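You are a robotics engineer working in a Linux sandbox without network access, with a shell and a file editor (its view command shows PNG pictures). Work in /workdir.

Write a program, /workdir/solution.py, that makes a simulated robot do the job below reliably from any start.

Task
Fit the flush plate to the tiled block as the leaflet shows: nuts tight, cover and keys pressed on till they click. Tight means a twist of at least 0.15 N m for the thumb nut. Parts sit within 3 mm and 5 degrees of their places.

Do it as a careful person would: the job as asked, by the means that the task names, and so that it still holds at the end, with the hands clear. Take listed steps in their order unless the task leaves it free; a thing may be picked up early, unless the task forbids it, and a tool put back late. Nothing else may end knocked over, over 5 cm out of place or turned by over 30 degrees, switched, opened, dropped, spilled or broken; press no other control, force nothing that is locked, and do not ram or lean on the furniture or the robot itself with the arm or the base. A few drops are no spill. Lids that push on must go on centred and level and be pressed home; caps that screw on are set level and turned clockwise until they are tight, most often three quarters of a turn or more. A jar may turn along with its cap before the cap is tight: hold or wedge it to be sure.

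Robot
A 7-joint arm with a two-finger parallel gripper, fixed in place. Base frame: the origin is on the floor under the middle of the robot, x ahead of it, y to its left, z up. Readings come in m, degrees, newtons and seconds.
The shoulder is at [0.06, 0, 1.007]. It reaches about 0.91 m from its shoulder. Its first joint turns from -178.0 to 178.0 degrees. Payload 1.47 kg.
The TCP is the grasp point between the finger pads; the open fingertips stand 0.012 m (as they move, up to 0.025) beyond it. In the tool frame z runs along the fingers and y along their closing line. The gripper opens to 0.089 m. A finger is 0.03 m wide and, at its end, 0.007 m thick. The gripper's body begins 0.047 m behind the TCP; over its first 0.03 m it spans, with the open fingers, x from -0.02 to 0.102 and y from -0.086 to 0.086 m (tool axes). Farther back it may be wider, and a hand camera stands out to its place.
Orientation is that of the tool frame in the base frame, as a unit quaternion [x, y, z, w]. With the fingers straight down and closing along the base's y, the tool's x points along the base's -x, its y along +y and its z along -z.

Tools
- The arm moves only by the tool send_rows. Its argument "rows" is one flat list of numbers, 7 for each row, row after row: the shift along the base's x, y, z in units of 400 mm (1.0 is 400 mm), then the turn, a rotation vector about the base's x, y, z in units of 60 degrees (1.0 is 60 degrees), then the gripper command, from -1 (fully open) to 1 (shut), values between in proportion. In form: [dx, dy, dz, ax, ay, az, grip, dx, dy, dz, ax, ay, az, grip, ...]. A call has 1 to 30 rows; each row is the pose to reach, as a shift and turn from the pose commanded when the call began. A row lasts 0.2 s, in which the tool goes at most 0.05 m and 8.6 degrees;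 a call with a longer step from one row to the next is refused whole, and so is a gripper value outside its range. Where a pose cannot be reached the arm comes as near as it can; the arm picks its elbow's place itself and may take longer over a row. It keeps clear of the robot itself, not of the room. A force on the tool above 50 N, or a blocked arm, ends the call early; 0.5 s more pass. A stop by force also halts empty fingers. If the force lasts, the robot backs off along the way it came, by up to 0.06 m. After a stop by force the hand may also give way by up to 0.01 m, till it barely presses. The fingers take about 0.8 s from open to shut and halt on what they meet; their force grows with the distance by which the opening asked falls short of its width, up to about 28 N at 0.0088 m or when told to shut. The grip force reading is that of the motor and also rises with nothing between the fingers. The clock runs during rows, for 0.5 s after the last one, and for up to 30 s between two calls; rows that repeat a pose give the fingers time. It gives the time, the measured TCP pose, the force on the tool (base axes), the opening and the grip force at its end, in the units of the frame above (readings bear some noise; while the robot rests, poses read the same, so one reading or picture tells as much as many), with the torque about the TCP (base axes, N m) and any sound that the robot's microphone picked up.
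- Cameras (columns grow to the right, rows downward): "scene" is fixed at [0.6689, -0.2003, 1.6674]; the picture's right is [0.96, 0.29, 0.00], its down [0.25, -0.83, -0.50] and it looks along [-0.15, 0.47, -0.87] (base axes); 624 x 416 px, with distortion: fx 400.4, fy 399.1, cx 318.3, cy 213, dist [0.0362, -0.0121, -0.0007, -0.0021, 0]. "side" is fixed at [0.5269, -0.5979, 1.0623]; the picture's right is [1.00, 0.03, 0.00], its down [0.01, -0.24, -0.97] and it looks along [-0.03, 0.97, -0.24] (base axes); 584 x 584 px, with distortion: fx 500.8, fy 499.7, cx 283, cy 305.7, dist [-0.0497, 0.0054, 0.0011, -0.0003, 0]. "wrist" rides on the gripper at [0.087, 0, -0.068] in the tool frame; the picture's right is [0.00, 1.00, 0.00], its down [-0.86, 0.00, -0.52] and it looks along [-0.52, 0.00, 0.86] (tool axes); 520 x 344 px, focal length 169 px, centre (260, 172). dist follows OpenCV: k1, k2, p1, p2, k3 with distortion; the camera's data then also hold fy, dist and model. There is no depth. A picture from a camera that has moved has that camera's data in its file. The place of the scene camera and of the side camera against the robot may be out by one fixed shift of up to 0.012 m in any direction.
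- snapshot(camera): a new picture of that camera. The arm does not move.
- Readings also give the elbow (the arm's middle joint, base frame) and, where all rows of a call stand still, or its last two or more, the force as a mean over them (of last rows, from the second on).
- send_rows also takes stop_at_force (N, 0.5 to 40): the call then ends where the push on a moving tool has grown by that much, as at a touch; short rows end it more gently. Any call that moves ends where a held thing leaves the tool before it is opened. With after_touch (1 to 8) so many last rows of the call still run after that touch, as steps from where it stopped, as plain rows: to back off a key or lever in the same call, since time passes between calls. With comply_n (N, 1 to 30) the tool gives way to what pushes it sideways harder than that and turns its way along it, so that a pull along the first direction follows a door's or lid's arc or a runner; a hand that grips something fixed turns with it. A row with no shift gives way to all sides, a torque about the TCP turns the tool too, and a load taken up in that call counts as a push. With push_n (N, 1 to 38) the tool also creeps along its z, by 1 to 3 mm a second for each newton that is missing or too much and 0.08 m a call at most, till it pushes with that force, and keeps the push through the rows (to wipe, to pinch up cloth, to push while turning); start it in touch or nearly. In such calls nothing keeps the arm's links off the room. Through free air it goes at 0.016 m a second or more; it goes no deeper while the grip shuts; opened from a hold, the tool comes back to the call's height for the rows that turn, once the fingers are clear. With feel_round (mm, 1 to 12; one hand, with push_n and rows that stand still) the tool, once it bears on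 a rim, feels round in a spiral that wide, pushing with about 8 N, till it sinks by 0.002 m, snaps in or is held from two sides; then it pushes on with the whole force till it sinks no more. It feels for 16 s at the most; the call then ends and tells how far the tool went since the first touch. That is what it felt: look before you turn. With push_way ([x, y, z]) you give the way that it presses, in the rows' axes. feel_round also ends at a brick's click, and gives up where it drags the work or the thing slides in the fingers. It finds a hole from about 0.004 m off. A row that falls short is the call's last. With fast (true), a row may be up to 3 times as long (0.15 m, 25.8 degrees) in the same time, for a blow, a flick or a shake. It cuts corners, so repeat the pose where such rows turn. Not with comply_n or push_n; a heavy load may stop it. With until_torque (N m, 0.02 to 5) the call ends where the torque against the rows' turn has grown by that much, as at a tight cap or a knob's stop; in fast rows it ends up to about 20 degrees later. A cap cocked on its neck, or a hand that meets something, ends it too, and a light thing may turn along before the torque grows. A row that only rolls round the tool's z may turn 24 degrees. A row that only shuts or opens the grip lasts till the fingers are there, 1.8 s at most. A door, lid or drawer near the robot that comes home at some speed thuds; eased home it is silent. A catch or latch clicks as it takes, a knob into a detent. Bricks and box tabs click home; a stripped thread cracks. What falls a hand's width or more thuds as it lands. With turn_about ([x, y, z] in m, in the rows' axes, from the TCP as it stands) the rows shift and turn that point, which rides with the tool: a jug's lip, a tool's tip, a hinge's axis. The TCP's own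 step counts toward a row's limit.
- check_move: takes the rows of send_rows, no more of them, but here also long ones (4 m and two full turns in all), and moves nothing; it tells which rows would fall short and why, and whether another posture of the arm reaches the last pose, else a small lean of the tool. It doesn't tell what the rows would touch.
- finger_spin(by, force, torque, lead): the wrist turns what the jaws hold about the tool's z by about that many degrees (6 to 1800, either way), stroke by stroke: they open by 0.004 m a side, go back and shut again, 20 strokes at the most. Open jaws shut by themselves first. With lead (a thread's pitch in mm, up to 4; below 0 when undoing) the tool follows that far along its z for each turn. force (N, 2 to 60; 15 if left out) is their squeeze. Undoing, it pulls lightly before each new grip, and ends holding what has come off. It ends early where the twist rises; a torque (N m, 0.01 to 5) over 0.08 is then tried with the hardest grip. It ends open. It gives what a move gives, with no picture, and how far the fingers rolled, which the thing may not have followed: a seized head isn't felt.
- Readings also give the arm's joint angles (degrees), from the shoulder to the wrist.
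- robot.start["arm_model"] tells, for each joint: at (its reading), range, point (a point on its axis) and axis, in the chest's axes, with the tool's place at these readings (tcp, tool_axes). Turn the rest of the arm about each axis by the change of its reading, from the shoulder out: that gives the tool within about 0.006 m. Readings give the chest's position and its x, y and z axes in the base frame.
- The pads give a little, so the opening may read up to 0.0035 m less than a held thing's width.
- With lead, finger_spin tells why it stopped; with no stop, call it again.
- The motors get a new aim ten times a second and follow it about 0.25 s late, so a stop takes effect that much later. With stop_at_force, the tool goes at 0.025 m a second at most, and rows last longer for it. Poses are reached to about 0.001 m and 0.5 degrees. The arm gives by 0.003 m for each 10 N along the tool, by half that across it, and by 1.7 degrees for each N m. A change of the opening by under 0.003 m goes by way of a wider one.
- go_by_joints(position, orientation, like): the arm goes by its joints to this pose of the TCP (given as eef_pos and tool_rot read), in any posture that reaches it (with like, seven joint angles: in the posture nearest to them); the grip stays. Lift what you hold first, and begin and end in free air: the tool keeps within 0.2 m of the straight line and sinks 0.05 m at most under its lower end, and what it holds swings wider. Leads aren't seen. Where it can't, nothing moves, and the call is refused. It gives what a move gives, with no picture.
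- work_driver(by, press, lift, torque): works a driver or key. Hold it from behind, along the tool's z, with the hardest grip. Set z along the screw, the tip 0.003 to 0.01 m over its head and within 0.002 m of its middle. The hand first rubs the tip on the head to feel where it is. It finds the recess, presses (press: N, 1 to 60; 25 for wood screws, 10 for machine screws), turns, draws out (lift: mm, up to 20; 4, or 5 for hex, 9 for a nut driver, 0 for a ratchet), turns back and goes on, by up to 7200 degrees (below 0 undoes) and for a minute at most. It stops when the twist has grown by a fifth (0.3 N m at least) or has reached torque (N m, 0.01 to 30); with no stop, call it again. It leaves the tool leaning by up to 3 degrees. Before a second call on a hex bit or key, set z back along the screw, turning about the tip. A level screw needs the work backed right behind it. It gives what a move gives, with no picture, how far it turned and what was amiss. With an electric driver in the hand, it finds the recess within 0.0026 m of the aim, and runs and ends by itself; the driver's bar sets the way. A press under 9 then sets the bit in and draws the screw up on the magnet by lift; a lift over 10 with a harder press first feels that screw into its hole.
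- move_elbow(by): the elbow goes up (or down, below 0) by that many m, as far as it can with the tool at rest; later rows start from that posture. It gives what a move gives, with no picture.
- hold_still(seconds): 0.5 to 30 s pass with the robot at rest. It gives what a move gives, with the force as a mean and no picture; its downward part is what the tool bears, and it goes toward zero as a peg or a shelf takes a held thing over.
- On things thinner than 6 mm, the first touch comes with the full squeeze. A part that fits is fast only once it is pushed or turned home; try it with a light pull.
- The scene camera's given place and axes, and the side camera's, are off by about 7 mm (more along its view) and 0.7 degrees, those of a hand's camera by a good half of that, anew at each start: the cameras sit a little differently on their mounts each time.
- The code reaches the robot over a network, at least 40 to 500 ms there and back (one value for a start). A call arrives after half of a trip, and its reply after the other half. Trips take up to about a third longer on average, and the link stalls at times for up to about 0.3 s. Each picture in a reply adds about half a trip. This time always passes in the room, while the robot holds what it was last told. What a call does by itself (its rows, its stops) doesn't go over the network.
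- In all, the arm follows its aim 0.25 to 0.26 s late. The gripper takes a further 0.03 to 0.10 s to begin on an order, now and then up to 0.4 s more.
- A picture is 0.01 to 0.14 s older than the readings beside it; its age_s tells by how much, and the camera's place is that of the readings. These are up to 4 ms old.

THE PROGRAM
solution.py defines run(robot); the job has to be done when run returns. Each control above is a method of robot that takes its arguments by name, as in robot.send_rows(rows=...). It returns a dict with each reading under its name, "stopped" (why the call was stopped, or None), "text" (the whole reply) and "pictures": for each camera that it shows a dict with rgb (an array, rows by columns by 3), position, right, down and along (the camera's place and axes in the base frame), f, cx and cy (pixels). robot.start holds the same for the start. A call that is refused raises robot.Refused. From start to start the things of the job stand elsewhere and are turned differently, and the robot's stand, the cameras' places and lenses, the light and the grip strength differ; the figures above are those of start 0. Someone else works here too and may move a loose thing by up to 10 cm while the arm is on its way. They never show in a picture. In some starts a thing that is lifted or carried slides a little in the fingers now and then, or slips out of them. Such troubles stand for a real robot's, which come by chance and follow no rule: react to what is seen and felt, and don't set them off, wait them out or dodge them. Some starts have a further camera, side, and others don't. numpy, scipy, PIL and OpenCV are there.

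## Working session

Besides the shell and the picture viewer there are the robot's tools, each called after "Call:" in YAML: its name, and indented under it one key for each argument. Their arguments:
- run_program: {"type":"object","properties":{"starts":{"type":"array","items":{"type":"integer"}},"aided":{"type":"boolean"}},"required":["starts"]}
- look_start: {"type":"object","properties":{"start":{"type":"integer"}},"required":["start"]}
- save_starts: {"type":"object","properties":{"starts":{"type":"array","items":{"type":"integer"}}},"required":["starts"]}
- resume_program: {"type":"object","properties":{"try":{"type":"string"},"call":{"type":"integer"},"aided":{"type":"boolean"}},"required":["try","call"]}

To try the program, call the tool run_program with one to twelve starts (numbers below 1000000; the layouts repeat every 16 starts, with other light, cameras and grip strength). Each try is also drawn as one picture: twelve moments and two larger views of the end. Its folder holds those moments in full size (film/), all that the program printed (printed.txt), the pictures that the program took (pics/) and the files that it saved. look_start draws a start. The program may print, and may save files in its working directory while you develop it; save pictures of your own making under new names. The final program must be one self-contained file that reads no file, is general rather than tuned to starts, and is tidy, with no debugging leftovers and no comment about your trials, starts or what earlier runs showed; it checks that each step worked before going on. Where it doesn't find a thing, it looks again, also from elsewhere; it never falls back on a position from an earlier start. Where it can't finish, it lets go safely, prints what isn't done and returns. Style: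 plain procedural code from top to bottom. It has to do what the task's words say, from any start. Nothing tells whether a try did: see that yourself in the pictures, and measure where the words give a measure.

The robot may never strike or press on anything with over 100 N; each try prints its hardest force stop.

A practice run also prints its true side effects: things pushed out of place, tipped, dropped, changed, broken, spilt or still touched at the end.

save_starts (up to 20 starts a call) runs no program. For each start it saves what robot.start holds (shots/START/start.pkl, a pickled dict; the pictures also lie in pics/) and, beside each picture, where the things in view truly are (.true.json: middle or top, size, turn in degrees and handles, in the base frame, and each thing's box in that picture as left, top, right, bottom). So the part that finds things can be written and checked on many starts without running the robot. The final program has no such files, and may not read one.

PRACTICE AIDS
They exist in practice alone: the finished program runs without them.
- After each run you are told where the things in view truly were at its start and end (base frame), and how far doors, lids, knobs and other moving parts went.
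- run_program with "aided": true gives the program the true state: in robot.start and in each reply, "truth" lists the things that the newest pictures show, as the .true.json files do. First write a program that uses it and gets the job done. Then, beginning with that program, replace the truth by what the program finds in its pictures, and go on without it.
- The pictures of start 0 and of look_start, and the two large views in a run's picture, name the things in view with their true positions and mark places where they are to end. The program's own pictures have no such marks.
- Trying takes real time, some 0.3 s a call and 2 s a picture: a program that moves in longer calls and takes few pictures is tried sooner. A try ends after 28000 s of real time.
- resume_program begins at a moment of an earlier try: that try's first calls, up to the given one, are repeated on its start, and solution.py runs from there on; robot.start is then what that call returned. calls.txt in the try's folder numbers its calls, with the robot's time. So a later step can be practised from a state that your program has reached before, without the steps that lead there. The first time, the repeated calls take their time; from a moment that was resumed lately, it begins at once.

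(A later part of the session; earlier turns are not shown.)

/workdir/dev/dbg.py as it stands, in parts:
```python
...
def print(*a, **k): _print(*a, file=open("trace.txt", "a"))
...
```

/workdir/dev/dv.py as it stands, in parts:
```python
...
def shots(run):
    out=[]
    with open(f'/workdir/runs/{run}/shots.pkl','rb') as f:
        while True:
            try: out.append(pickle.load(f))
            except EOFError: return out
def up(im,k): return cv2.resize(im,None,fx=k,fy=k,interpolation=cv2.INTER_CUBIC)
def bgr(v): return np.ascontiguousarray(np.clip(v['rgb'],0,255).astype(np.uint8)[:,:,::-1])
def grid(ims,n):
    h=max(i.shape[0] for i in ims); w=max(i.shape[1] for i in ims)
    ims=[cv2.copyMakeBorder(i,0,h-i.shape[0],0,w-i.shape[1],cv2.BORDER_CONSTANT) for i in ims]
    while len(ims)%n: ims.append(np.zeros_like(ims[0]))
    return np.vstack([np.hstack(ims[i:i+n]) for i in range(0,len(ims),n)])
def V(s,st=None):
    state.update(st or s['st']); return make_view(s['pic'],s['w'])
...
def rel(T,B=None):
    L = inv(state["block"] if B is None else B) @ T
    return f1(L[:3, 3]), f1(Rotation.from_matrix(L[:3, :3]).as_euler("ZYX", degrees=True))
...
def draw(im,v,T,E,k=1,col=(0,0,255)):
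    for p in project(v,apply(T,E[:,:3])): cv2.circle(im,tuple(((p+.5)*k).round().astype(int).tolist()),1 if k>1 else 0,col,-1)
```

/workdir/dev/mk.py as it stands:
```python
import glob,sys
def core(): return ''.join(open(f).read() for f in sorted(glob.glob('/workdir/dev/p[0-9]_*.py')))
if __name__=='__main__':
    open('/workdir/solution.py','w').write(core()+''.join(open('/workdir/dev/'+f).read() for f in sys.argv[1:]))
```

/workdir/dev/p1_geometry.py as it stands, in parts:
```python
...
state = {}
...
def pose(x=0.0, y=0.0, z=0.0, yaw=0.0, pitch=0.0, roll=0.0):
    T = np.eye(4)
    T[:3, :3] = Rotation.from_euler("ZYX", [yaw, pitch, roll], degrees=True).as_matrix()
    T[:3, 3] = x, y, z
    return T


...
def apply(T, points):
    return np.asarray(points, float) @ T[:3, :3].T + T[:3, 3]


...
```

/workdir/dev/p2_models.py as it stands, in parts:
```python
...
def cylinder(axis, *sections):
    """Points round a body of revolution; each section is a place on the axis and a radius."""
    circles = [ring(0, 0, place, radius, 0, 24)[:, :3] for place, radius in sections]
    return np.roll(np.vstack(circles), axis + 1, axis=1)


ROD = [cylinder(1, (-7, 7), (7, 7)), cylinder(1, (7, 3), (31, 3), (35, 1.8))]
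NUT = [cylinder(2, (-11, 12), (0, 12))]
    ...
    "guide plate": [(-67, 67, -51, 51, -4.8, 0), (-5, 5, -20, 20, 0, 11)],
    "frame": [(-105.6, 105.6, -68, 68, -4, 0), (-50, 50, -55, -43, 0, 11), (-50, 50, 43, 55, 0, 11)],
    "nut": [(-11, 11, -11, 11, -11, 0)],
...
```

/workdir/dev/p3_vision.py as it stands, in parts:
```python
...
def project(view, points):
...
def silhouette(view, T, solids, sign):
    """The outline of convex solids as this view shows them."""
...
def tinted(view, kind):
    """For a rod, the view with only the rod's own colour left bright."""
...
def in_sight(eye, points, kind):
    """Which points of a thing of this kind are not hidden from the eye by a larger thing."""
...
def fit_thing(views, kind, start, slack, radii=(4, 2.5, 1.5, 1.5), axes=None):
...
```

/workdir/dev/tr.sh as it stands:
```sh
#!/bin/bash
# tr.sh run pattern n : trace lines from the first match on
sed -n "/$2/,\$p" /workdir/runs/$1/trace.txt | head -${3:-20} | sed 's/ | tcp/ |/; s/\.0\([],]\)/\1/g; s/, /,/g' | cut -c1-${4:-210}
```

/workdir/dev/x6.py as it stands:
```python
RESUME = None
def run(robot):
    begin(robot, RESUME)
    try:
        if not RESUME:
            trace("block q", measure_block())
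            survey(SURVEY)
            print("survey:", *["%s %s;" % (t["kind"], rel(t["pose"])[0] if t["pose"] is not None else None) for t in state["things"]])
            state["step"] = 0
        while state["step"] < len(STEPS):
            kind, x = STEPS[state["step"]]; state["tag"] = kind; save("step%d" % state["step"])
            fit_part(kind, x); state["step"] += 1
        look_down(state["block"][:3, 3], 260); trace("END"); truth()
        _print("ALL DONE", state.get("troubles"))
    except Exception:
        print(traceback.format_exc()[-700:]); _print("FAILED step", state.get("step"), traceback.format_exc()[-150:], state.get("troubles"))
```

```bash
cd /workdir/dev; cat > t18.py <<'E'
from dv import *
S=[s for s in shots('023_start16') if 196<s['n']<211]; Vs=[V(s) for s in S]
seat=state['block']@pose(-25.5,-0.6,7,roll=-90)
T,q=fit_thing(Vs[1:3],'red rod',seat,(2,4,2,.5,0,.5),(5,3,2,1.5,1.5)); print(rel(T),q)
for v in Vs[1:]:
    for s in ((2,0,2,0,0,0),): T1,q=fit_thing([v],'red rod',seat,s,(5,3,2,1.5,1.5)); print(rel(T1),q)
ims=[]
for v in Vs[1:]:
  for w in (v,tinted(v,'red rod')):
    im=up(bgr(w),10); E=silhouette(v,seat,ROD,1); E=E[in_sight(v['camera'][:3,3],apply(seat,E[:,:3]),'red rod')]
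    draw(im,v,seat,E,10,(0,255,0)); draw(im,v,T,E,10,(255,0,0)); p=project(v,seat[:3,3]); ims.append(cv2.getRectSubPix(im,(330,330),(float(p[0]*10),float(p[1]*10))))
cv2.imwrite('/tmp/a.png',grid(ims,6))
E
python3 t18.py
```

```text
([-25.7, -0.5, 4.7], [-0.0, -0.0, -90.0]) 0.9782608695652174
([-25.8, -1.4, 7.0], [-0.0, 0.0, -90.0]) 0.92
([-25.9, -0.1, 7.0], [-0.0, 0.0, -90.0]) 0.9615384615384616
([-25.7, -0.3, 7.0], [-0.0, 0.0, -90.0]) 1.0
```

View /tmp/a.png

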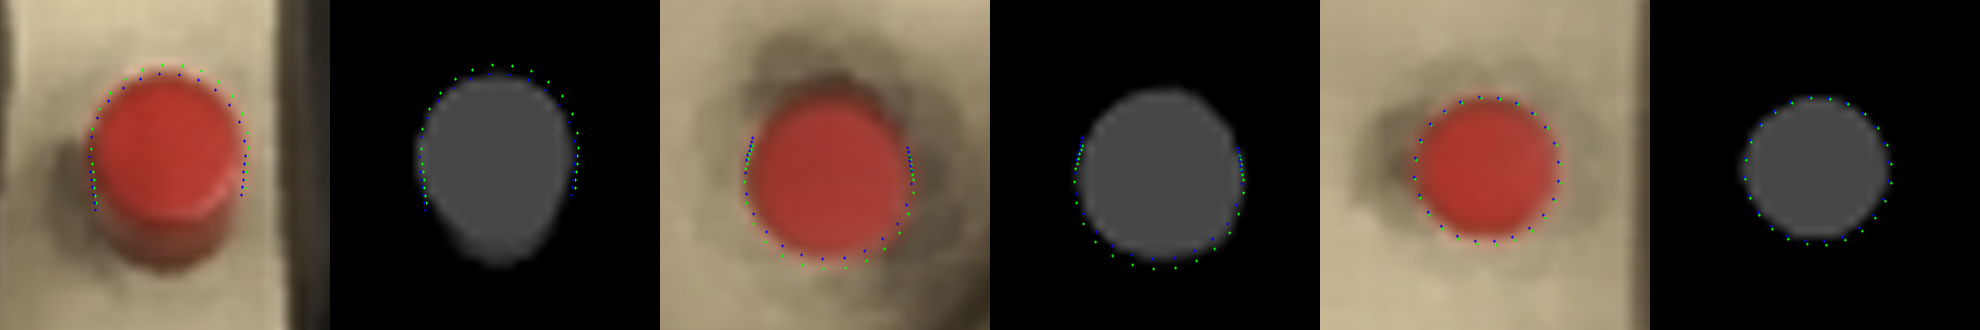

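```bash
cd /workdir/dev; python3 - <<'E'
s=open('p2_models.py').read()
s=s.replace('''    "frame": [(-105.6, 105.6, -68, 68, -4, 0), (-50, 50, -55, -43, 0, 11), (-50, 50, 43, 55, 0, 11)],''','''    "frame": [(-105.6, -58, -68, 68, -4, 0), (58, 105.6, -68, 68, -4, 0), (-58, 58, -68, -42, -4, 0), (-58, 58, 42, 68, -4, 0),
              (-50, 50, -55, -43, 0, 11), (-50, 50, 43, 55, 0, 11)],''')
open('p2_models.py','w').write(s)
E
cat > t18.py <<'E'
from dv import *
import dv
for name,head in (('plain',((-7,7),(7,7))),('c.7',((-7,6.3),(-6.3,7),(7,7))),('c1.2',((-7,5.8),(-5.8,7),(7,7))),('c1.2b',((-7,5.8),(-5.8,7),(5.8,7),(7,5.8)))):
  dv.ROD[0]=cylinder(1,*head); out=[]
  for run,a,b in (('023_start16',200,209),('023_start20',240,256)):
    S=[s for s in shots(run) if s['tag']=='red rod' and not s['st']['held']]; S=S[2:4]; Vs=[V(s) for s in S]
    seat=state['block']@pose(-26,0,7,roll=-90)
    T,q=fit_thing(Vs,'red rod',seat,(2,4,2,.5,0,.5),(5,3,2,1.5,1.5)); out.append((rel(T)[0],round(q,2)))
  for run in ('023_start16','023_start17','023_start19','023_start20'):
    S=[s for s in shots(run) if s['tag']=='red rod'][:2]; Vs=[V(s) for s in S]; th=[t for t in state['things'] if t['kind']=='red rod'][0]
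    T,q=fit_thing(Vs,'red rod',th['pose'],(3,3,4,12,0,4),(8,5,3,2,1.5,1.5)); out.append((rel(T)[0][2],rel(T)[1][2],round(q,2)))
  print(name,out)
E
python3 t18.py | sed 's/np.float64//g'
```

```text
plain [([-25.7, -0.5, 5.0], (0.92)), ([-25.5, -1.1, 7.2], (0.29)), (-37.9, -1.8, (0.88)), (-32.4, -2.1, (0.94)), (-38.9, -1.8, (0.79)), (-39.0, -2.5, (0.81))]
c.7 [([-25.7, -0.5, 5.6], (0.91)), ([-24.8, -1.4, 6.3], (0.38)), (-38.3, -1.2, (0.9)), (-32.9, -1.2, (0.92)), (-39.4, -1.0, (0.82)), (-38.8, -2.9, (0.91))]
c1.2 [([-25.7, -0.5, 6.0], (0.91)), ([-24.9, -0.9, 6.5], (0.41)), (-38.7, -0.6, (0.93)), (-33.2, -0.6, (0.93)), (-39.7, -0.6, (0.84)), (-38.9, -2.5, (0.92))]
c1.2b [([-25.8, -0.5, 5.9], (0.9)), ([-26.6, 1.1, 7.6], (0.24)), (-38.7, -0.6, (0.9)), (-33.3, -0.6, (0.91)), (-39.5, -0.8, (0.82)), (-37.8, -4.2, (0.92))]
```

```bash
cd /workdir/dev; sed -i 's/^ROD = \[cylinder(1, (-7, 7), (7, 7))/ROD = [cylinder(1, (-7, 5.8), (-5.8, 7), (7, 7))/' p2_models.py; ./tr.sh 023_start20 "locate red rod" 9; cat > t19.py <<'E'
from dv import *
ims=[]
for s in [s for s in shots(sys.argv[1]) if s['n'] in map(int,sys.argv[3:])]:
    v=V(s); kind=sys.argv[2]; th=[t for t in state['things'] if t['kind']==kind][0]
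    T=(v['tool']@state['held'][1] if state['held'] else th['pose'])
    if not state['held'] and rel(T)[0][2]>0: T=state['block']@pose(*rel(T)[0][:2],7,roll=-90)
    for w in (v,tinted(v,kind)):
        im=up(bgr(w),7); draw(im,v,T,silhouette(v,T,ROD,1),7,(0,255,0)); p=project(v,apply(T,(0,8,0))); ims.append(cv2.getRectSubPix(im,(330,400),(float(p[0]*7),float(p[1]*7))))
    print(s['n'],end=' ')
cv2.imwrite('/tmp/a.png',grid(ims,6))
E
python3 t19.py 023_start20 "red rod" $(seq 236 262)
```

```text
#207 672s locate red rod [475.5,-104.3,-39.2] [59.7,-0,-0.1] 2 0.91 | [447.7,-126.4,76.8] F [-0.1,0.3,-0.7] w 88.7  
#209 682s refit red rod [475.1,-104.2,-39] [60.1,0,-2.5] 0.81 0.7 | [459.3,-96.8,11.9] F [-0.6,0,1.3] w 25.5  
#209 682s plan False 29.59 6 [-90,10,0] [0,3.8,21.7] [-230,-99.4,-33.2] [-165.2,0,0] | [459.3,-96.8,11.9] F [-0.6,0,1.3] w 25.5  
#215 699s down [471.8,-102.3,-17.3] [-29.9,-10,180] | [472.2,-102.1,-17.6] F [0.4,0,0.2] w 25.5  
#220 711s set down [-231.3,-100.2,-33.6] [-165.2,0.3,0.1] | [-230.3,-104.5,-12.1] F [0.4,0.6,-0.2] w 13.9 stopped in row 7: the force on the tool  
#225 717s locate red rod [-231.5,-100,-33.3] [-166.1,-0,-0.1] 2 0.91 | [-219.6,-136.3,78] F [0,-0.1,0.2] w 88.8  
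#228 722s refit red rod [-231.4,-99.8,-32.1] [-165.4,0,-1.5] 0.9 0.88 | [-232.6,-93.8,18.3] F [-1.1,0,0.6] w 26.6  
#228 722s plan True 19.78 6 [-90,-18,0] [0,-6,22.9] [-25.7,-0.7,31] [-174,0,-90] | [-232.6,-93.8,18.3] F [-1.1,0,0.6] w 26.6  
#232 728s down [-232.9,-94,-9.2] [104.6,18,180] | [-232.6,-94,-8.8] F [0.8,0.7,-0.4] w 26.6  
239 244 252 256 258 
```

View /tmp/a.png

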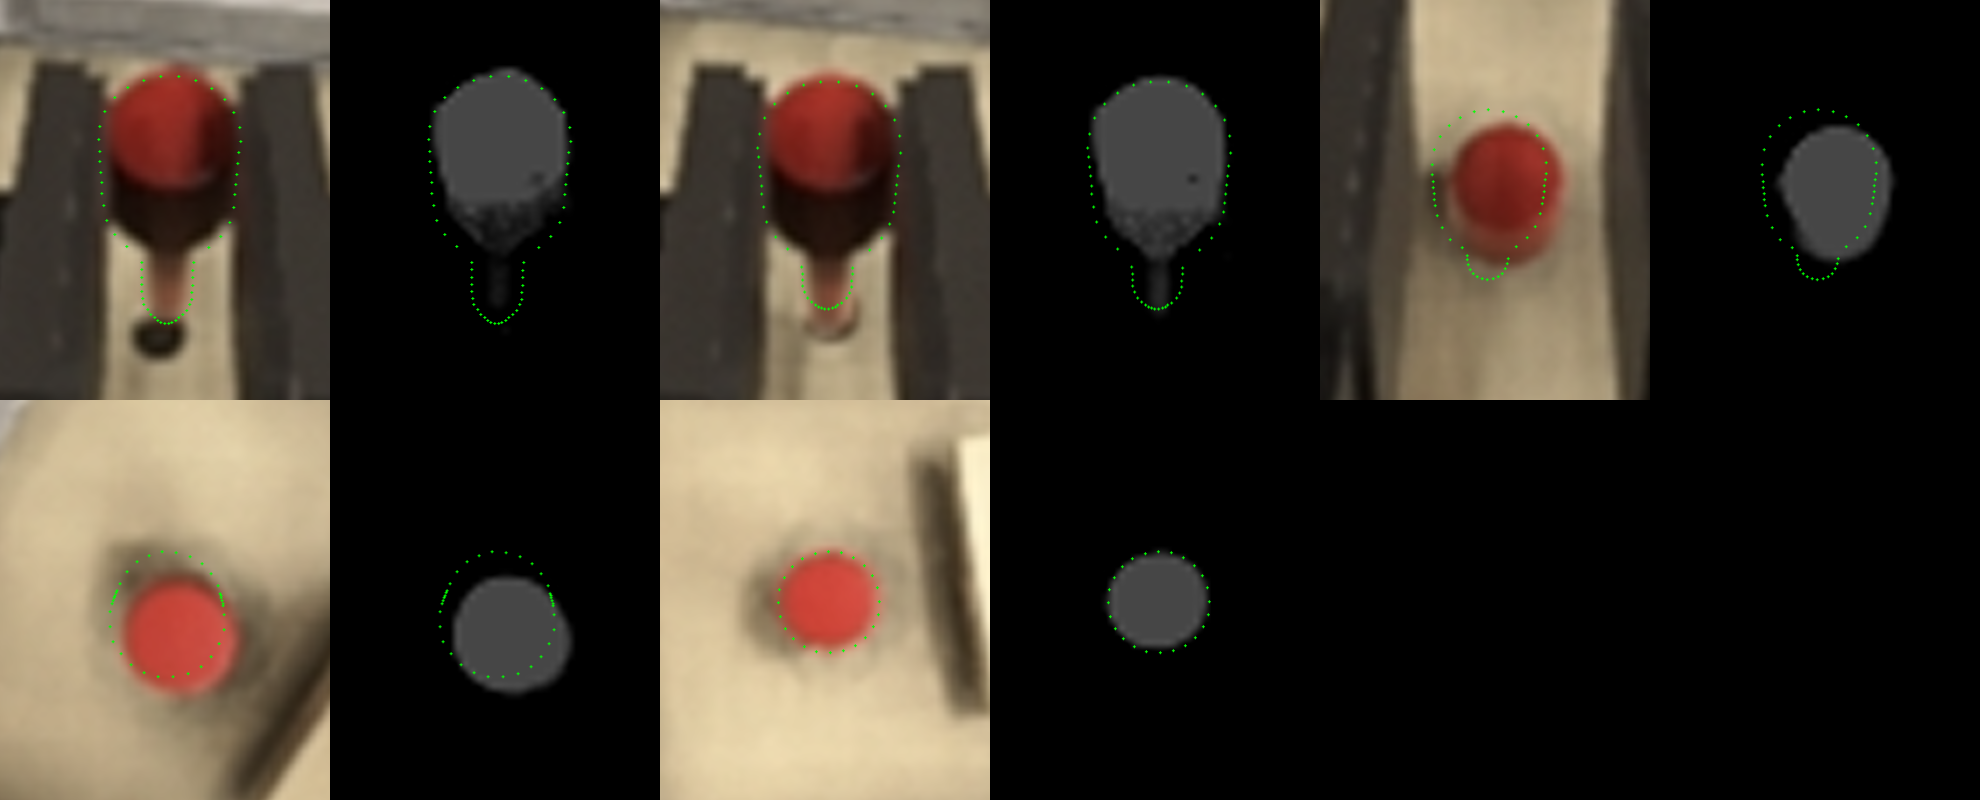

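```bash
cd /workdir/dev; ./tr.sh 023_start20 "^#232" 12 230; sed -n '/^#240 /,/^#250 /p' ../runs/023_start20/log.txt | sed 's/joint angles.*chest axes[^|]*|//; s/tool_rot[^|]*|//; s/torque[^|]*|//; s/.orientation.*//; s/.like.*//' | cut -c1-200
```

```text
#232 728s down [-232.9,-94,-9.2] [104.6,18,180] | [-232.6,-94,-8.8] F [0.8,0.7,-0.4] w 26.6  
#234 730s hold q 0.94 shift [-0.4,0.2,-0.1] turn [-0,0.6,-0] TRUE [0.1,-0.2,-0.3] tilt 91 | [-232.6,-94,-8.6] F [-0.2,0.1,-0.2] w 13.6  
#239 740s hold q 0.67 shift [0.3,0.1,-0.6] turn [-0,4.1,-0] TRUE [-0.7,-0.4,-0.3] tilt 1 | [-21.8,-23.9,48.2] F [0.6,0.6,0.1] w 13.6  
#239 740s SLID 0.26 | [-21.8,-23.9,48.2] F [0.6,0.6,0.1] w 13.6  
#242 745s lowered [-25.4,-0.9,34.9] [-174,-0,-89.9] | [-23.2,-23.4,42] F [0.4,-0.4,0] w 13.6 stopped in row 2: the force on the tool  
#244 746s hold q 0.6 shift [-0.3,0,0.2] turn [0,-0.3,0] TRUE [-0.9,-0.2,-0.3] tilt 6 | [-24,-23,47.7] F [0.5,-0.1,-0.3] w 13.6  
#247 751s lowered [-25.8,-0.5,35] [-174.1,0.1,-90.3] | [-23.6,-22.9,41.9] F [-0.7,0.4,0.7] w 13.6 stopped in row 2: the force on the tool  
#248 758s felt [-28.4,1.7,16.2] [-174.2,0.7,-90.4] 0]] stopped in row 2: it sank and bears again,or is held from two sides; the commanded pose is now the measured one | [-26.3,-20.8,23.1] F [0.2,-0.2,4.3] w 13.6 stopped in row 2: 
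#256 771s measured red rod [-26.1,0.3,4.6] [-0.1,0.2,-91.8] 0.77 off [-0.5,2.4,1] 0 1.84 | [-9.9,-24.2,61.8] F [-0.9,1,0.5] w 88.8  
   truth push rod [-26,0.5,-7] yaw -164.9 tilt 0 z [-28,14]
#258 774s locate red rod [-26.2,0.4,4.1] [-0.1,0.3,-91.8] 1 1.0 | [-32.6,-38.8,74.6] F [-0.3,-0.9,-0.2] w 88.8  
#258 774s TROUBLE there is no way to grip the red rod | [-32.6,-38.8,74.6] F [-0.3,-0.9,-0.2] w 88.8  
#240 go_by_joints {'position': [0.4941235023831709, 0.30753814199030544, 0.8295586718504926], 
   time_s: 742.2 | eef_pos: [0.4946, 0.3071, 0.8295] |  force: [-0.3, 1.0, -1.9] |  width: 0.0136 | grasp_force: 28.3 | joint angles: [24.8, 40.3, -3.0, 142.1, -28.7, -70.9, 0.5] | elbow: [0.2696, 0.0
#241 go_by_joints {'position': [0.49378995405139053, 0.30784484138351936, 0.8295586718504926], 
   time_s: 743.3 | eef_pos: [0.4947, 0.3073, 0.8297] |  force: [-0.3, 0.1, 0.7] |  width: 0.0136 | grasp_force: 27.6 | joint angles: [24.6, 40.0, -3.0, 142.1, -28.9, -70.5, 0.8] | elbow: [0.2683, 0.09
#242 send_rows {'rows': 2, 'stop_at_force': 5} [red rod]
   time_s: 744.9 | eef_pos: [0.4941, 0.3072, 0.828] |  force: [0.4, -0.4, 0.0] |  width: 0.0136 | grasp_force: 27.7 |  stopped in row 2: the force on the tool changed by as much as was asked; the comm
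#243 send_rows {'rows': 2} [red rod]
   time_s: 746.3 | eef_pos: [0.4938, 0.308, 0.8337] |  force: [0.5, -0.1, -0.3] |  width: 0.0136 | grasp_force: 28.2 | joint angles: [24.6, 39.2, -2.8, 142.5, -28.7, -70.3, 0.8] | elbow: [0.2664, 0.09
#244 snapshot {'camera': 'wrist'} [red rod]
#245 go_by_joints {'position': [0.4941160227659549, 0.3075389620445047, 0.8295572960123799], 
   time_s: 748.1 | eef_pos: [0.4942, 0.3069, 0.8298] |  force: [1.0, -0.7, -0.6] |  width: 0.0136 | grasp_force: 28.0 | joint angles: [24.5, 40.2, -2.8, 142.1, -28.8, -70.8, 0.6] | elbow: [0.2703, 0.0
#246 go_by_joints {'position': [0.4940572387021233, 0.307986235475658, 0.8295572960123799], 
   time_s: 749.2 | eef_pos: [0.4941, 0.307, 0.8299] |  force: [0.1, -0.2, -0.4] |  width: 0.0136 | grasp_force: 28.2 | joint angles: [24.5, 40.1, -2.8, 142.2, -28.8, -70.8, 0.6] | elbow: [0.2703, 0.09
#247 send_rows {'rows': 2, 'stop_at_force': 5} [red rod]
   time_s: 750.9 | eef_pos: [0.4941, 0.3078, 0.8279] |  force: [-0.7, 0.4, 0.7] |  width: 0.0136 | grasp_force: 27.9 |  stopped in row 2: the force on the tool changed by as much as was asked; the com
#248 send_rows {'rows': 2, 'push_n': 6, 'push_way': [0, 0, -1], 'feel_round': 3} [red rod]
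   time_s: 758.4 | eef_pos: [0.4937, 0.3112, 0.8091] |  force: [-0.2, -1.0, 0.7] | mean force: [0.18, -0.19, 4.32] |  width: 0.0136 | grasp_force: 27.7 |  stopped in row 2: it sank and bears again, or
#249 send_rows {'rows': 1} [red rod]
   time_s: 759.9 | eef_pos: [0.4937, 0.3111, 0.8091] |  force: [0.1, -0.4, 0.2] | mean force: [0.32, -0.37, 0.54] |  width: 0.0191 | grasp_force: 0.1 | joint angles: [25.0, 44.9, -1.7, 140.1, -26.2, -
#250 go_by_joints {'position': [0.4937, 0.3111, 0.8211], 
```

```bash
cd /workdir/dev; ls -la; wc -l p*.py dbg.py x6.py mk.py; cat p1_geometry.py p2_models.py
```

```text
total 292
drwxr-xr-x 2 agent agent  4096 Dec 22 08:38 .
drwxr-xr-x 7 agent agent  4096 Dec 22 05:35 ..
-rw-r--r-- 1 agent agent   499 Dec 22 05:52 cal0.pkl
-rw-r--r-- 1 agent agent   568 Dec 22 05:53 cal1.pkl
-rw-r--r-- 1 agent agent  4140 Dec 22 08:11 dbg.py
-rw-r--r-- 1 agent agent  1984 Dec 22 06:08 dv.py
-rw-r--r-- 1 agent agent  5182 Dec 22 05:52 fitdev.py
-rw-r--r-- 1 agent agent  2808 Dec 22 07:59 lay.py
-rw-r--r-- 1 agent agent  1047 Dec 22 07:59 lay2.py
-rw-r--r-- 1 agent agent 41664 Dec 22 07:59 layouts.pkl
-rw-r--r-- 1 agent agent  1058 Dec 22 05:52 m1.py
-rw-r--r-- 1 agent agent  1480 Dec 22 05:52 m2.py
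-rw-r--r-- 1 agent agent  3338 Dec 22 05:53 m3.py
-rw-r--r-- 1 agent agent   252 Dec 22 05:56 mk.py
-rw-r--r-- 1 agent agent  2231 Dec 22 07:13 p1_geometry.py
-rw-r--r-- 1 agent agent  6058 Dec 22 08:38 p2_models.py
-rw-r--r-- 1 agent agent 11456 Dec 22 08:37 p3_vision.py
-rw-r--r-- 1 agent agent  7888 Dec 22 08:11 p4_motion.py
-rw-r--r-- 1 agent agent  2758 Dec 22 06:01 p5_find.py
-rw-r--r-- 1 agent agent  5713 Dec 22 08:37 p6_parts.py
-rw-r--r-- 1 agent agent 10760 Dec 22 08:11 p7_plan.py
-rw-r--r-- 1 agent agent 11548 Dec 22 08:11 p8_work.py
-rw-r--r-- 1 agent agent  1752 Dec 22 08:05 stress.py
-rw-r--r-- 1 agent agent   877 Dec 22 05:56 t1.py
-rw-r--r-- 1 agent agent   334 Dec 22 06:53 t10.py
-rw-r--r-- 1 agent agent   619 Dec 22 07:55 t11.py
-rw-r--r-- 1 agent agent  1231 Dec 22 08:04 t12.py
-rw-r--r-- 1 agent agent   825 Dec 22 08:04 t13.py
-rw-r--r-- 1 agent agent   621 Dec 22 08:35 t14.py
-rw-r--r-- 1 agent agent  1064 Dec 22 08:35 t15.py
-rw-r--r-- 1 agent agent   606 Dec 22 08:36 t16.py
-rw-r--r-- 1 agent agent  1006 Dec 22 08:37 t17.py
-rw-r--r-- 1 agent agent   911 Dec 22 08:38 t18.py
-rw-r--r-- 1 agent agent   622 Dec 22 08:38 t19.py
-rw-r--r-- 1 agent agent   558 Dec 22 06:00 t2.py
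-rw-r--r-- 1 agent agent   199 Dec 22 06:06 t3.py
-rw-r--r-- 1 agent agent   671 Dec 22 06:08 t4.py
-rw-r--r-- 1 agent agent  1536 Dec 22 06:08 t5.py
-rw-r--r-- 1 agent agent  1422 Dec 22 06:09 t6.py
-rw-r--r-- 1 agent agent  1037 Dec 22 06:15 t7.py
-rw-r--r-- 1 agent agent   478 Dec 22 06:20 t8.py
-rw-r--r-- 1 agent agent   444 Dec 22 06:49 t9.py
-rwxr-xr-x 1 agent agent   205 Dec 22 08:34 tr.sh
-rw-r--r-- 1 agent agent  1257 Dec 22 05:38 v.py
-rw-r--r-- 1 agent agent  1385 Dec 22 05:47 x1.py
-rw-r--r-- 1 agent agent   731 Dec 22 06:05 x2.py
-rw-r--r-- 1 agent agent   630 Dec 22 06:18 x3.py
-rw-r--r-- 1 agent agent   578 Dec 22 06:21 x4.py
-rw-r--r-- 1 agent agent  1402 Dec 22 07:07 x5.py
-rw-r--r-- 1 agent agent   795 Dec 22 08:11 x6.py
-rw-r--r-- 1 agent agent  2353 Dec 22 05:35 xlib.py
   86 p1_geometry.py
  101 p2_models.py
  226 p3_vision.py
  183 p4_motion.py
   54 p5_find.py
  120 p6_parts.py
  191 p7_plan.py
  281 p8_work.py
   63 dbg.py
   16 x6.py
    4 mk.py
 1325 total
"""Fits the flush plate to the tiled block, step by step as the leaflet shows.

Lengths are in mm, angles in degrees, and poses are 4 x 4 matrices. The block's frame has its
origin in the middle of the tiles, x to the right and y to the back. A part's frame has its
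origin in the middle of its top face; a rod's lies in its head, with y toward the tip.
"""
import functools
import itertools
import re

import cv2
import numpy as np
from scipy.spatial.transform import Rotation

state = {}


class Trouble(Exception):
    """A step did not go as planned."""


# ---------------------------------------------------------------- geometry

def pose(x=0.0, y=0.0, z=0.0, yaw=0.0, pitch=0.0, roll=0.0):
    T = np.eye(4)
    T[:3, :3] = Rotation.from_euler("ZYX", [yaw, pitch, roll], degrees=True).as_matrix()
    T[:3, 3] = x, y, z
    return T


def nudge(step):
    """The pose of a small step: three shifts and a rotation vector."""
    T = np.eye(4)
    T[:3, :3] = Rotation.from_rotvec(step[3:6], degrees=True).as_matrix()
    T[:3, 3] = step[:3]
    return T


def inv(T):
    return np.linalg.inv(T)


def apply(T, points):
    return np.asarray(points, float) @ T[:3, :3].T + T[:3, 3]


def shifted(T, x=0.0, y=0.0, z=0.0):
    """The pose T moved along the base's axes."""
    T = T.copy()
    T[:3, 3] += x, y, z
    return T


def unit(v):
    return v / np.maximum(np.linalg.norm(v, axis=-1, keepdims=True), 1e-9)


def wrap(angle):
    return (angle + 180.0) % 360.0 - 180.0


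def heading(v):
    return np.degrees(np.arctan2(v[1], v[0]))


def lean(T):
    """How far the z axis of T is from upright."""
    return np.degrees(np.arccos(np.clip(T[2, 2], -1, 1)))


def gap(A, B):
    """Distance and angle between two poses."""
    turn = Rotation.from_matrix(A[:3, :3].T @ B[:3, :3]).magnitude()
    return np.linalg.norm(A[:3, 3] - B[:3, 3]), np.degrees(turn)


def hand(position, yaw, pitch=0.0, roll=0.0):
    """A tool pose with the fingers down and the camera toward yaw; pitch lifts the camera."""
    return pose(*position, yaw, -pitch, 180.0 + roll)


def hand_angles(T):
    yaw, pitch, roll = Rotation.from_matrix(T[:3, :3]).as_euler("ZYX", degrees=True)
    return np.array([yaw, -pitch, wrap(roll - 180.0)])


# ---------------------------------------------------------------- shapes of the things
# An outline is a list of samples: point, direction, and +1 or -1 where the side to the left of
# the direction (seen from above) is the brighter or the darker one, 0 where either may be.

def line(a, b, sign, spacing=3.0):
    a, b = np.array(a, float), np.array(b, float)
    length = np.linalg.norm(b - a)
    t = np.linspace(1.8, length - 1.8, max(2, int(length / spacing)))[:, None]
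    way = np.tile((b - a) / length, (len(t), 1))
    return np.c_[a + t * way, way, np.full(len(t), sign)]


def polygon(corners, z, sign, spacing):
    return np.vstack([line((*corners[i - 1], z), (*corners[i], z), sign, spacing) for i in range(len(corners))])


def rectangle(x0, x1, y0, y1, z, sign, spacing=3.0):
    return polygon([(x0, y0), (x1, y0), (x1, y1), (x0, y1)], z, sign, spacing)


def ring(x, y, z, radius, sign, count=16):
    a = np.arange(count) * 2 * np.pi / count
    return np.c_[x + radius * np.cos(a), y + radius * np.sin(a), np.full(count, z),
                 -np.sin(a), np.cos(a), np.zeros(count), np.full(count, sign)]


def key_outline(half_width, dot):
    return np.vstack([rectangle(-half_width, half_width, -31.5, 31.5, 0, 0), ring(0, 0, 0, dot, -1, 32)])


def cylinder(axis, *sections):
    """Points round a body of revolution; each section is a place on the axis and a radius."""
    circles = [ring(0, 0, place, radius, 0, 24)[:, :3] for place, radius in sections]
    return np.roll(np.vstack(circles), axis + 1, axis=1)


ROD = [cylinder(1, (-7, 5.8), (-5.8, 7), (7, 7)), cylinder(1, (7, 3), (31, 3), (35, 1.8))]
NUT = [cylinder(2, (-11, 12), (0, 12))]
OUTLINES = {
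    "block": np.vstack([rectangle(-67.5, 67.5, -51.5, 51.5, 0, -1, 5), rectangle(-130, 130, -97, 97, 0, 0, 10)]
                       + [ring(x, -85, 0, 5.9, 0) for x in (-26, 26)]
                       + [rectangle(x - 7, x + 7, -17, -11, -26, 1, 2) for x in (-26, 26)]),
    "rocker": np.vstack([rectangle(-8, 8, -29.5, 29.5, 0, 1, 2.5), ring(0, -10.5, 0, 5, -1, 24)]),
    "guide plate": np.vstack([rectangle(-67, 67, -51, 51, 0, 1, 5)] + [ring(x, 0, 0, 3.5, -1) for x in (-26, 26)]),
    "frame": np.vstack([rectangle(-105.6, 105.6, -68, 68, 0, 0, 7), line((58, 36, 0), (58, -36, 0), 0, 5),
                        line((-58, -36, 0), (-58, 36, 0), 0, 5)] + [ring(x, 0, 0, 3.5, -1) for x in (-82, 82)]),
    "nut": np.vstack([ring(0, 0, 0, 12, 0, 32), ring(0, 0, 0, 3.2, -1)]),
    "red rod": polygon([(-7, -8), (7, -8), (7, 8), (3, 9), (3, 35), (-3, 35), (-3, 9), (-7, 8)], 0, 1, 2),
    "cover": np.vstack([rectangle(-110.2, 110.2, -72.5, 72.5, 0, 1, 8), rectangle(-55.3, -2.7, -32.6, 32.6, 0, -1, 5),
                        rectangle(8.9, 47.5, -32.6, 32.6, 0, -1, 5)]),
    "large key": key_outline(24.9, 10.1),
    "small key": key_outline(17.9, 7.25),
    "board": rectangle(-131, 131, -138.5, 138.5, 0, -1, 8),
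    "holder": np.vstack([rectangle(-33, 33, -11, 11, 0, 0)] + [ring(x, 0, 0, 4, -1) for x in (-20, 20)]),
}
OUTLINES["blue rod"] = OUTLINES["red rod"]

# How high a thing's origin is over what it lies on, and after which turn it looks the same.
HEIGHTS = {"board": 9, "holder": 30, "cover": 23.8, "frame": 4, "guide plate": 4.8, "rocker": 16, "nut": 11,
           "red rod": 7, "blue rod": 7, "large key": 16, "small key": 16}
SYMMETRY = {"rocker": 360, "guide plate": 180, "frame": 180, "nut": 1, "red rod": 360, "blue rod": 360, "cover": 360,
            "large key": 180, "small key": 180, "board": 180, "holder": 180}
# The room that a thing takes up, as boxes: from and to in x, in y and in z.
BOXES = {
    "block": [(-130, -62, -97, 97, -46, 0), (62, 130, -97, 97, -46, 0), (-62, 62, -97, -46, -46, 0),
              (-62, 62, 46, 97, -46, 0), (-62, 62, -46, 46, -46, -26), (-41, 41, 20, 40, -46, -10),
              (-85, -79, -3, 3, 0, 13), (79, 85, -3, 3, 0, 13)],
    "board": [(-135, 135, -142.5, 142.5, -9, -3.2), (-135, -131, -142.5, 142.5, -9, 0), (131, 135, -142.5, 142.5, -9, 0),
              (-135, 135, -142.5, -138.5, -9, 0), (-135, 135, 138.5, 142.5, -9, 0)],
    "holder": [(-33, 33, -11, 11, -30, 0)],
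    "rocker": [(-8, 8, -29.5, 29.5, -16, 0), (-15, 15, 16.5, 22.5, -11, -5)],
    "guide plate": [(-67, 67, -51, 51, -4.8, 0), (-5, 5, -20, 20, 0, 11)],
    "frame": [(-105.6, -58, -68, 68, -4, 0), (58, 105.6, -68, 68, -4, 0), (-58, 58, -68, -42, -4, 0), (-58, 58, 42, 68, -4, 0),
              (-50, 50, -55, -43, 0, 11), (-50, 50, 43, 55, 0, 11)],
    "nut": [(-11, 11, -11, 11, -11, 0)],
    "red rod": [(-7, 7, -7, 7, -7, 7), (-3, 3, 7, 35, -3, 3)],
    "cover": [(-110, -55, -72.5, 72.5, -23.8, 0), (47, 110, -72.5, 72.5, -23.8, 0), (-2.8, 9, -33, 33, -23.8, 0),
              (-55, 47, -72.5, -32.5, -23.8, 0), (-55, 47, 32.5, 72.5, -23.8, 0)],
    "large key": [(-25.5, 25.5, -32, 32, -16, 0)],
    "small key": [(-18.5, 18.5, -32, 32, -16, 0)],
}
BOXES["blue rod"] = BOXES["red rod"]
LARGE = ("holder", "cover", "frame", "guide plate")
SMALL = ("nut", "red rod", "blue rod")

# The leaflet's steps, each with the part's place from left to right on the block.
STEPS = [("rocker", -26), ("rocker", 26), ("guide plate", 0), ("frame", 0), ("nut", -82), ("nut", 82),
         ("red rod", -26), ("blue rod", 26), ("cover", 0), ("large key", -29), ("small key", 28.2)]
# What each part is lined up with, and its y and z when fitted.
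SEATS = {"rocker": ("block", 10.5, -10), "guide plate": ("block", 0, -0.2), "frame": ("block", 0, 4), "nut": ("block", 0, 15),
         "red rod": ("guide plate", 0, 7), "blue rod": ("guide plate", 0, 7), "cover": ("frame", 0, 23.8),
         "large key": ("cover", 0, 30), "small key": ("cover", 0, 30)}
# How high over its goal a part may first touch, and from how high it is surely on its way in.
ENTRIES = {"rocker": (16, 5), "guide plate": (5, 2), "frame": (13, 2.5), "nut": (3, 1.2), "red rod": (12, 2), "blue rod": (12, 2),
           "cover": (15, 2), "large key": (10, 2.5), "small key": (10, 2.5)}
NUT_TORQUE = 0.25
TABLE_HEIGHT = 740.0
BLOCK_HEIGHT = 46.0
BOARD_HEIGHT = 5.8
```

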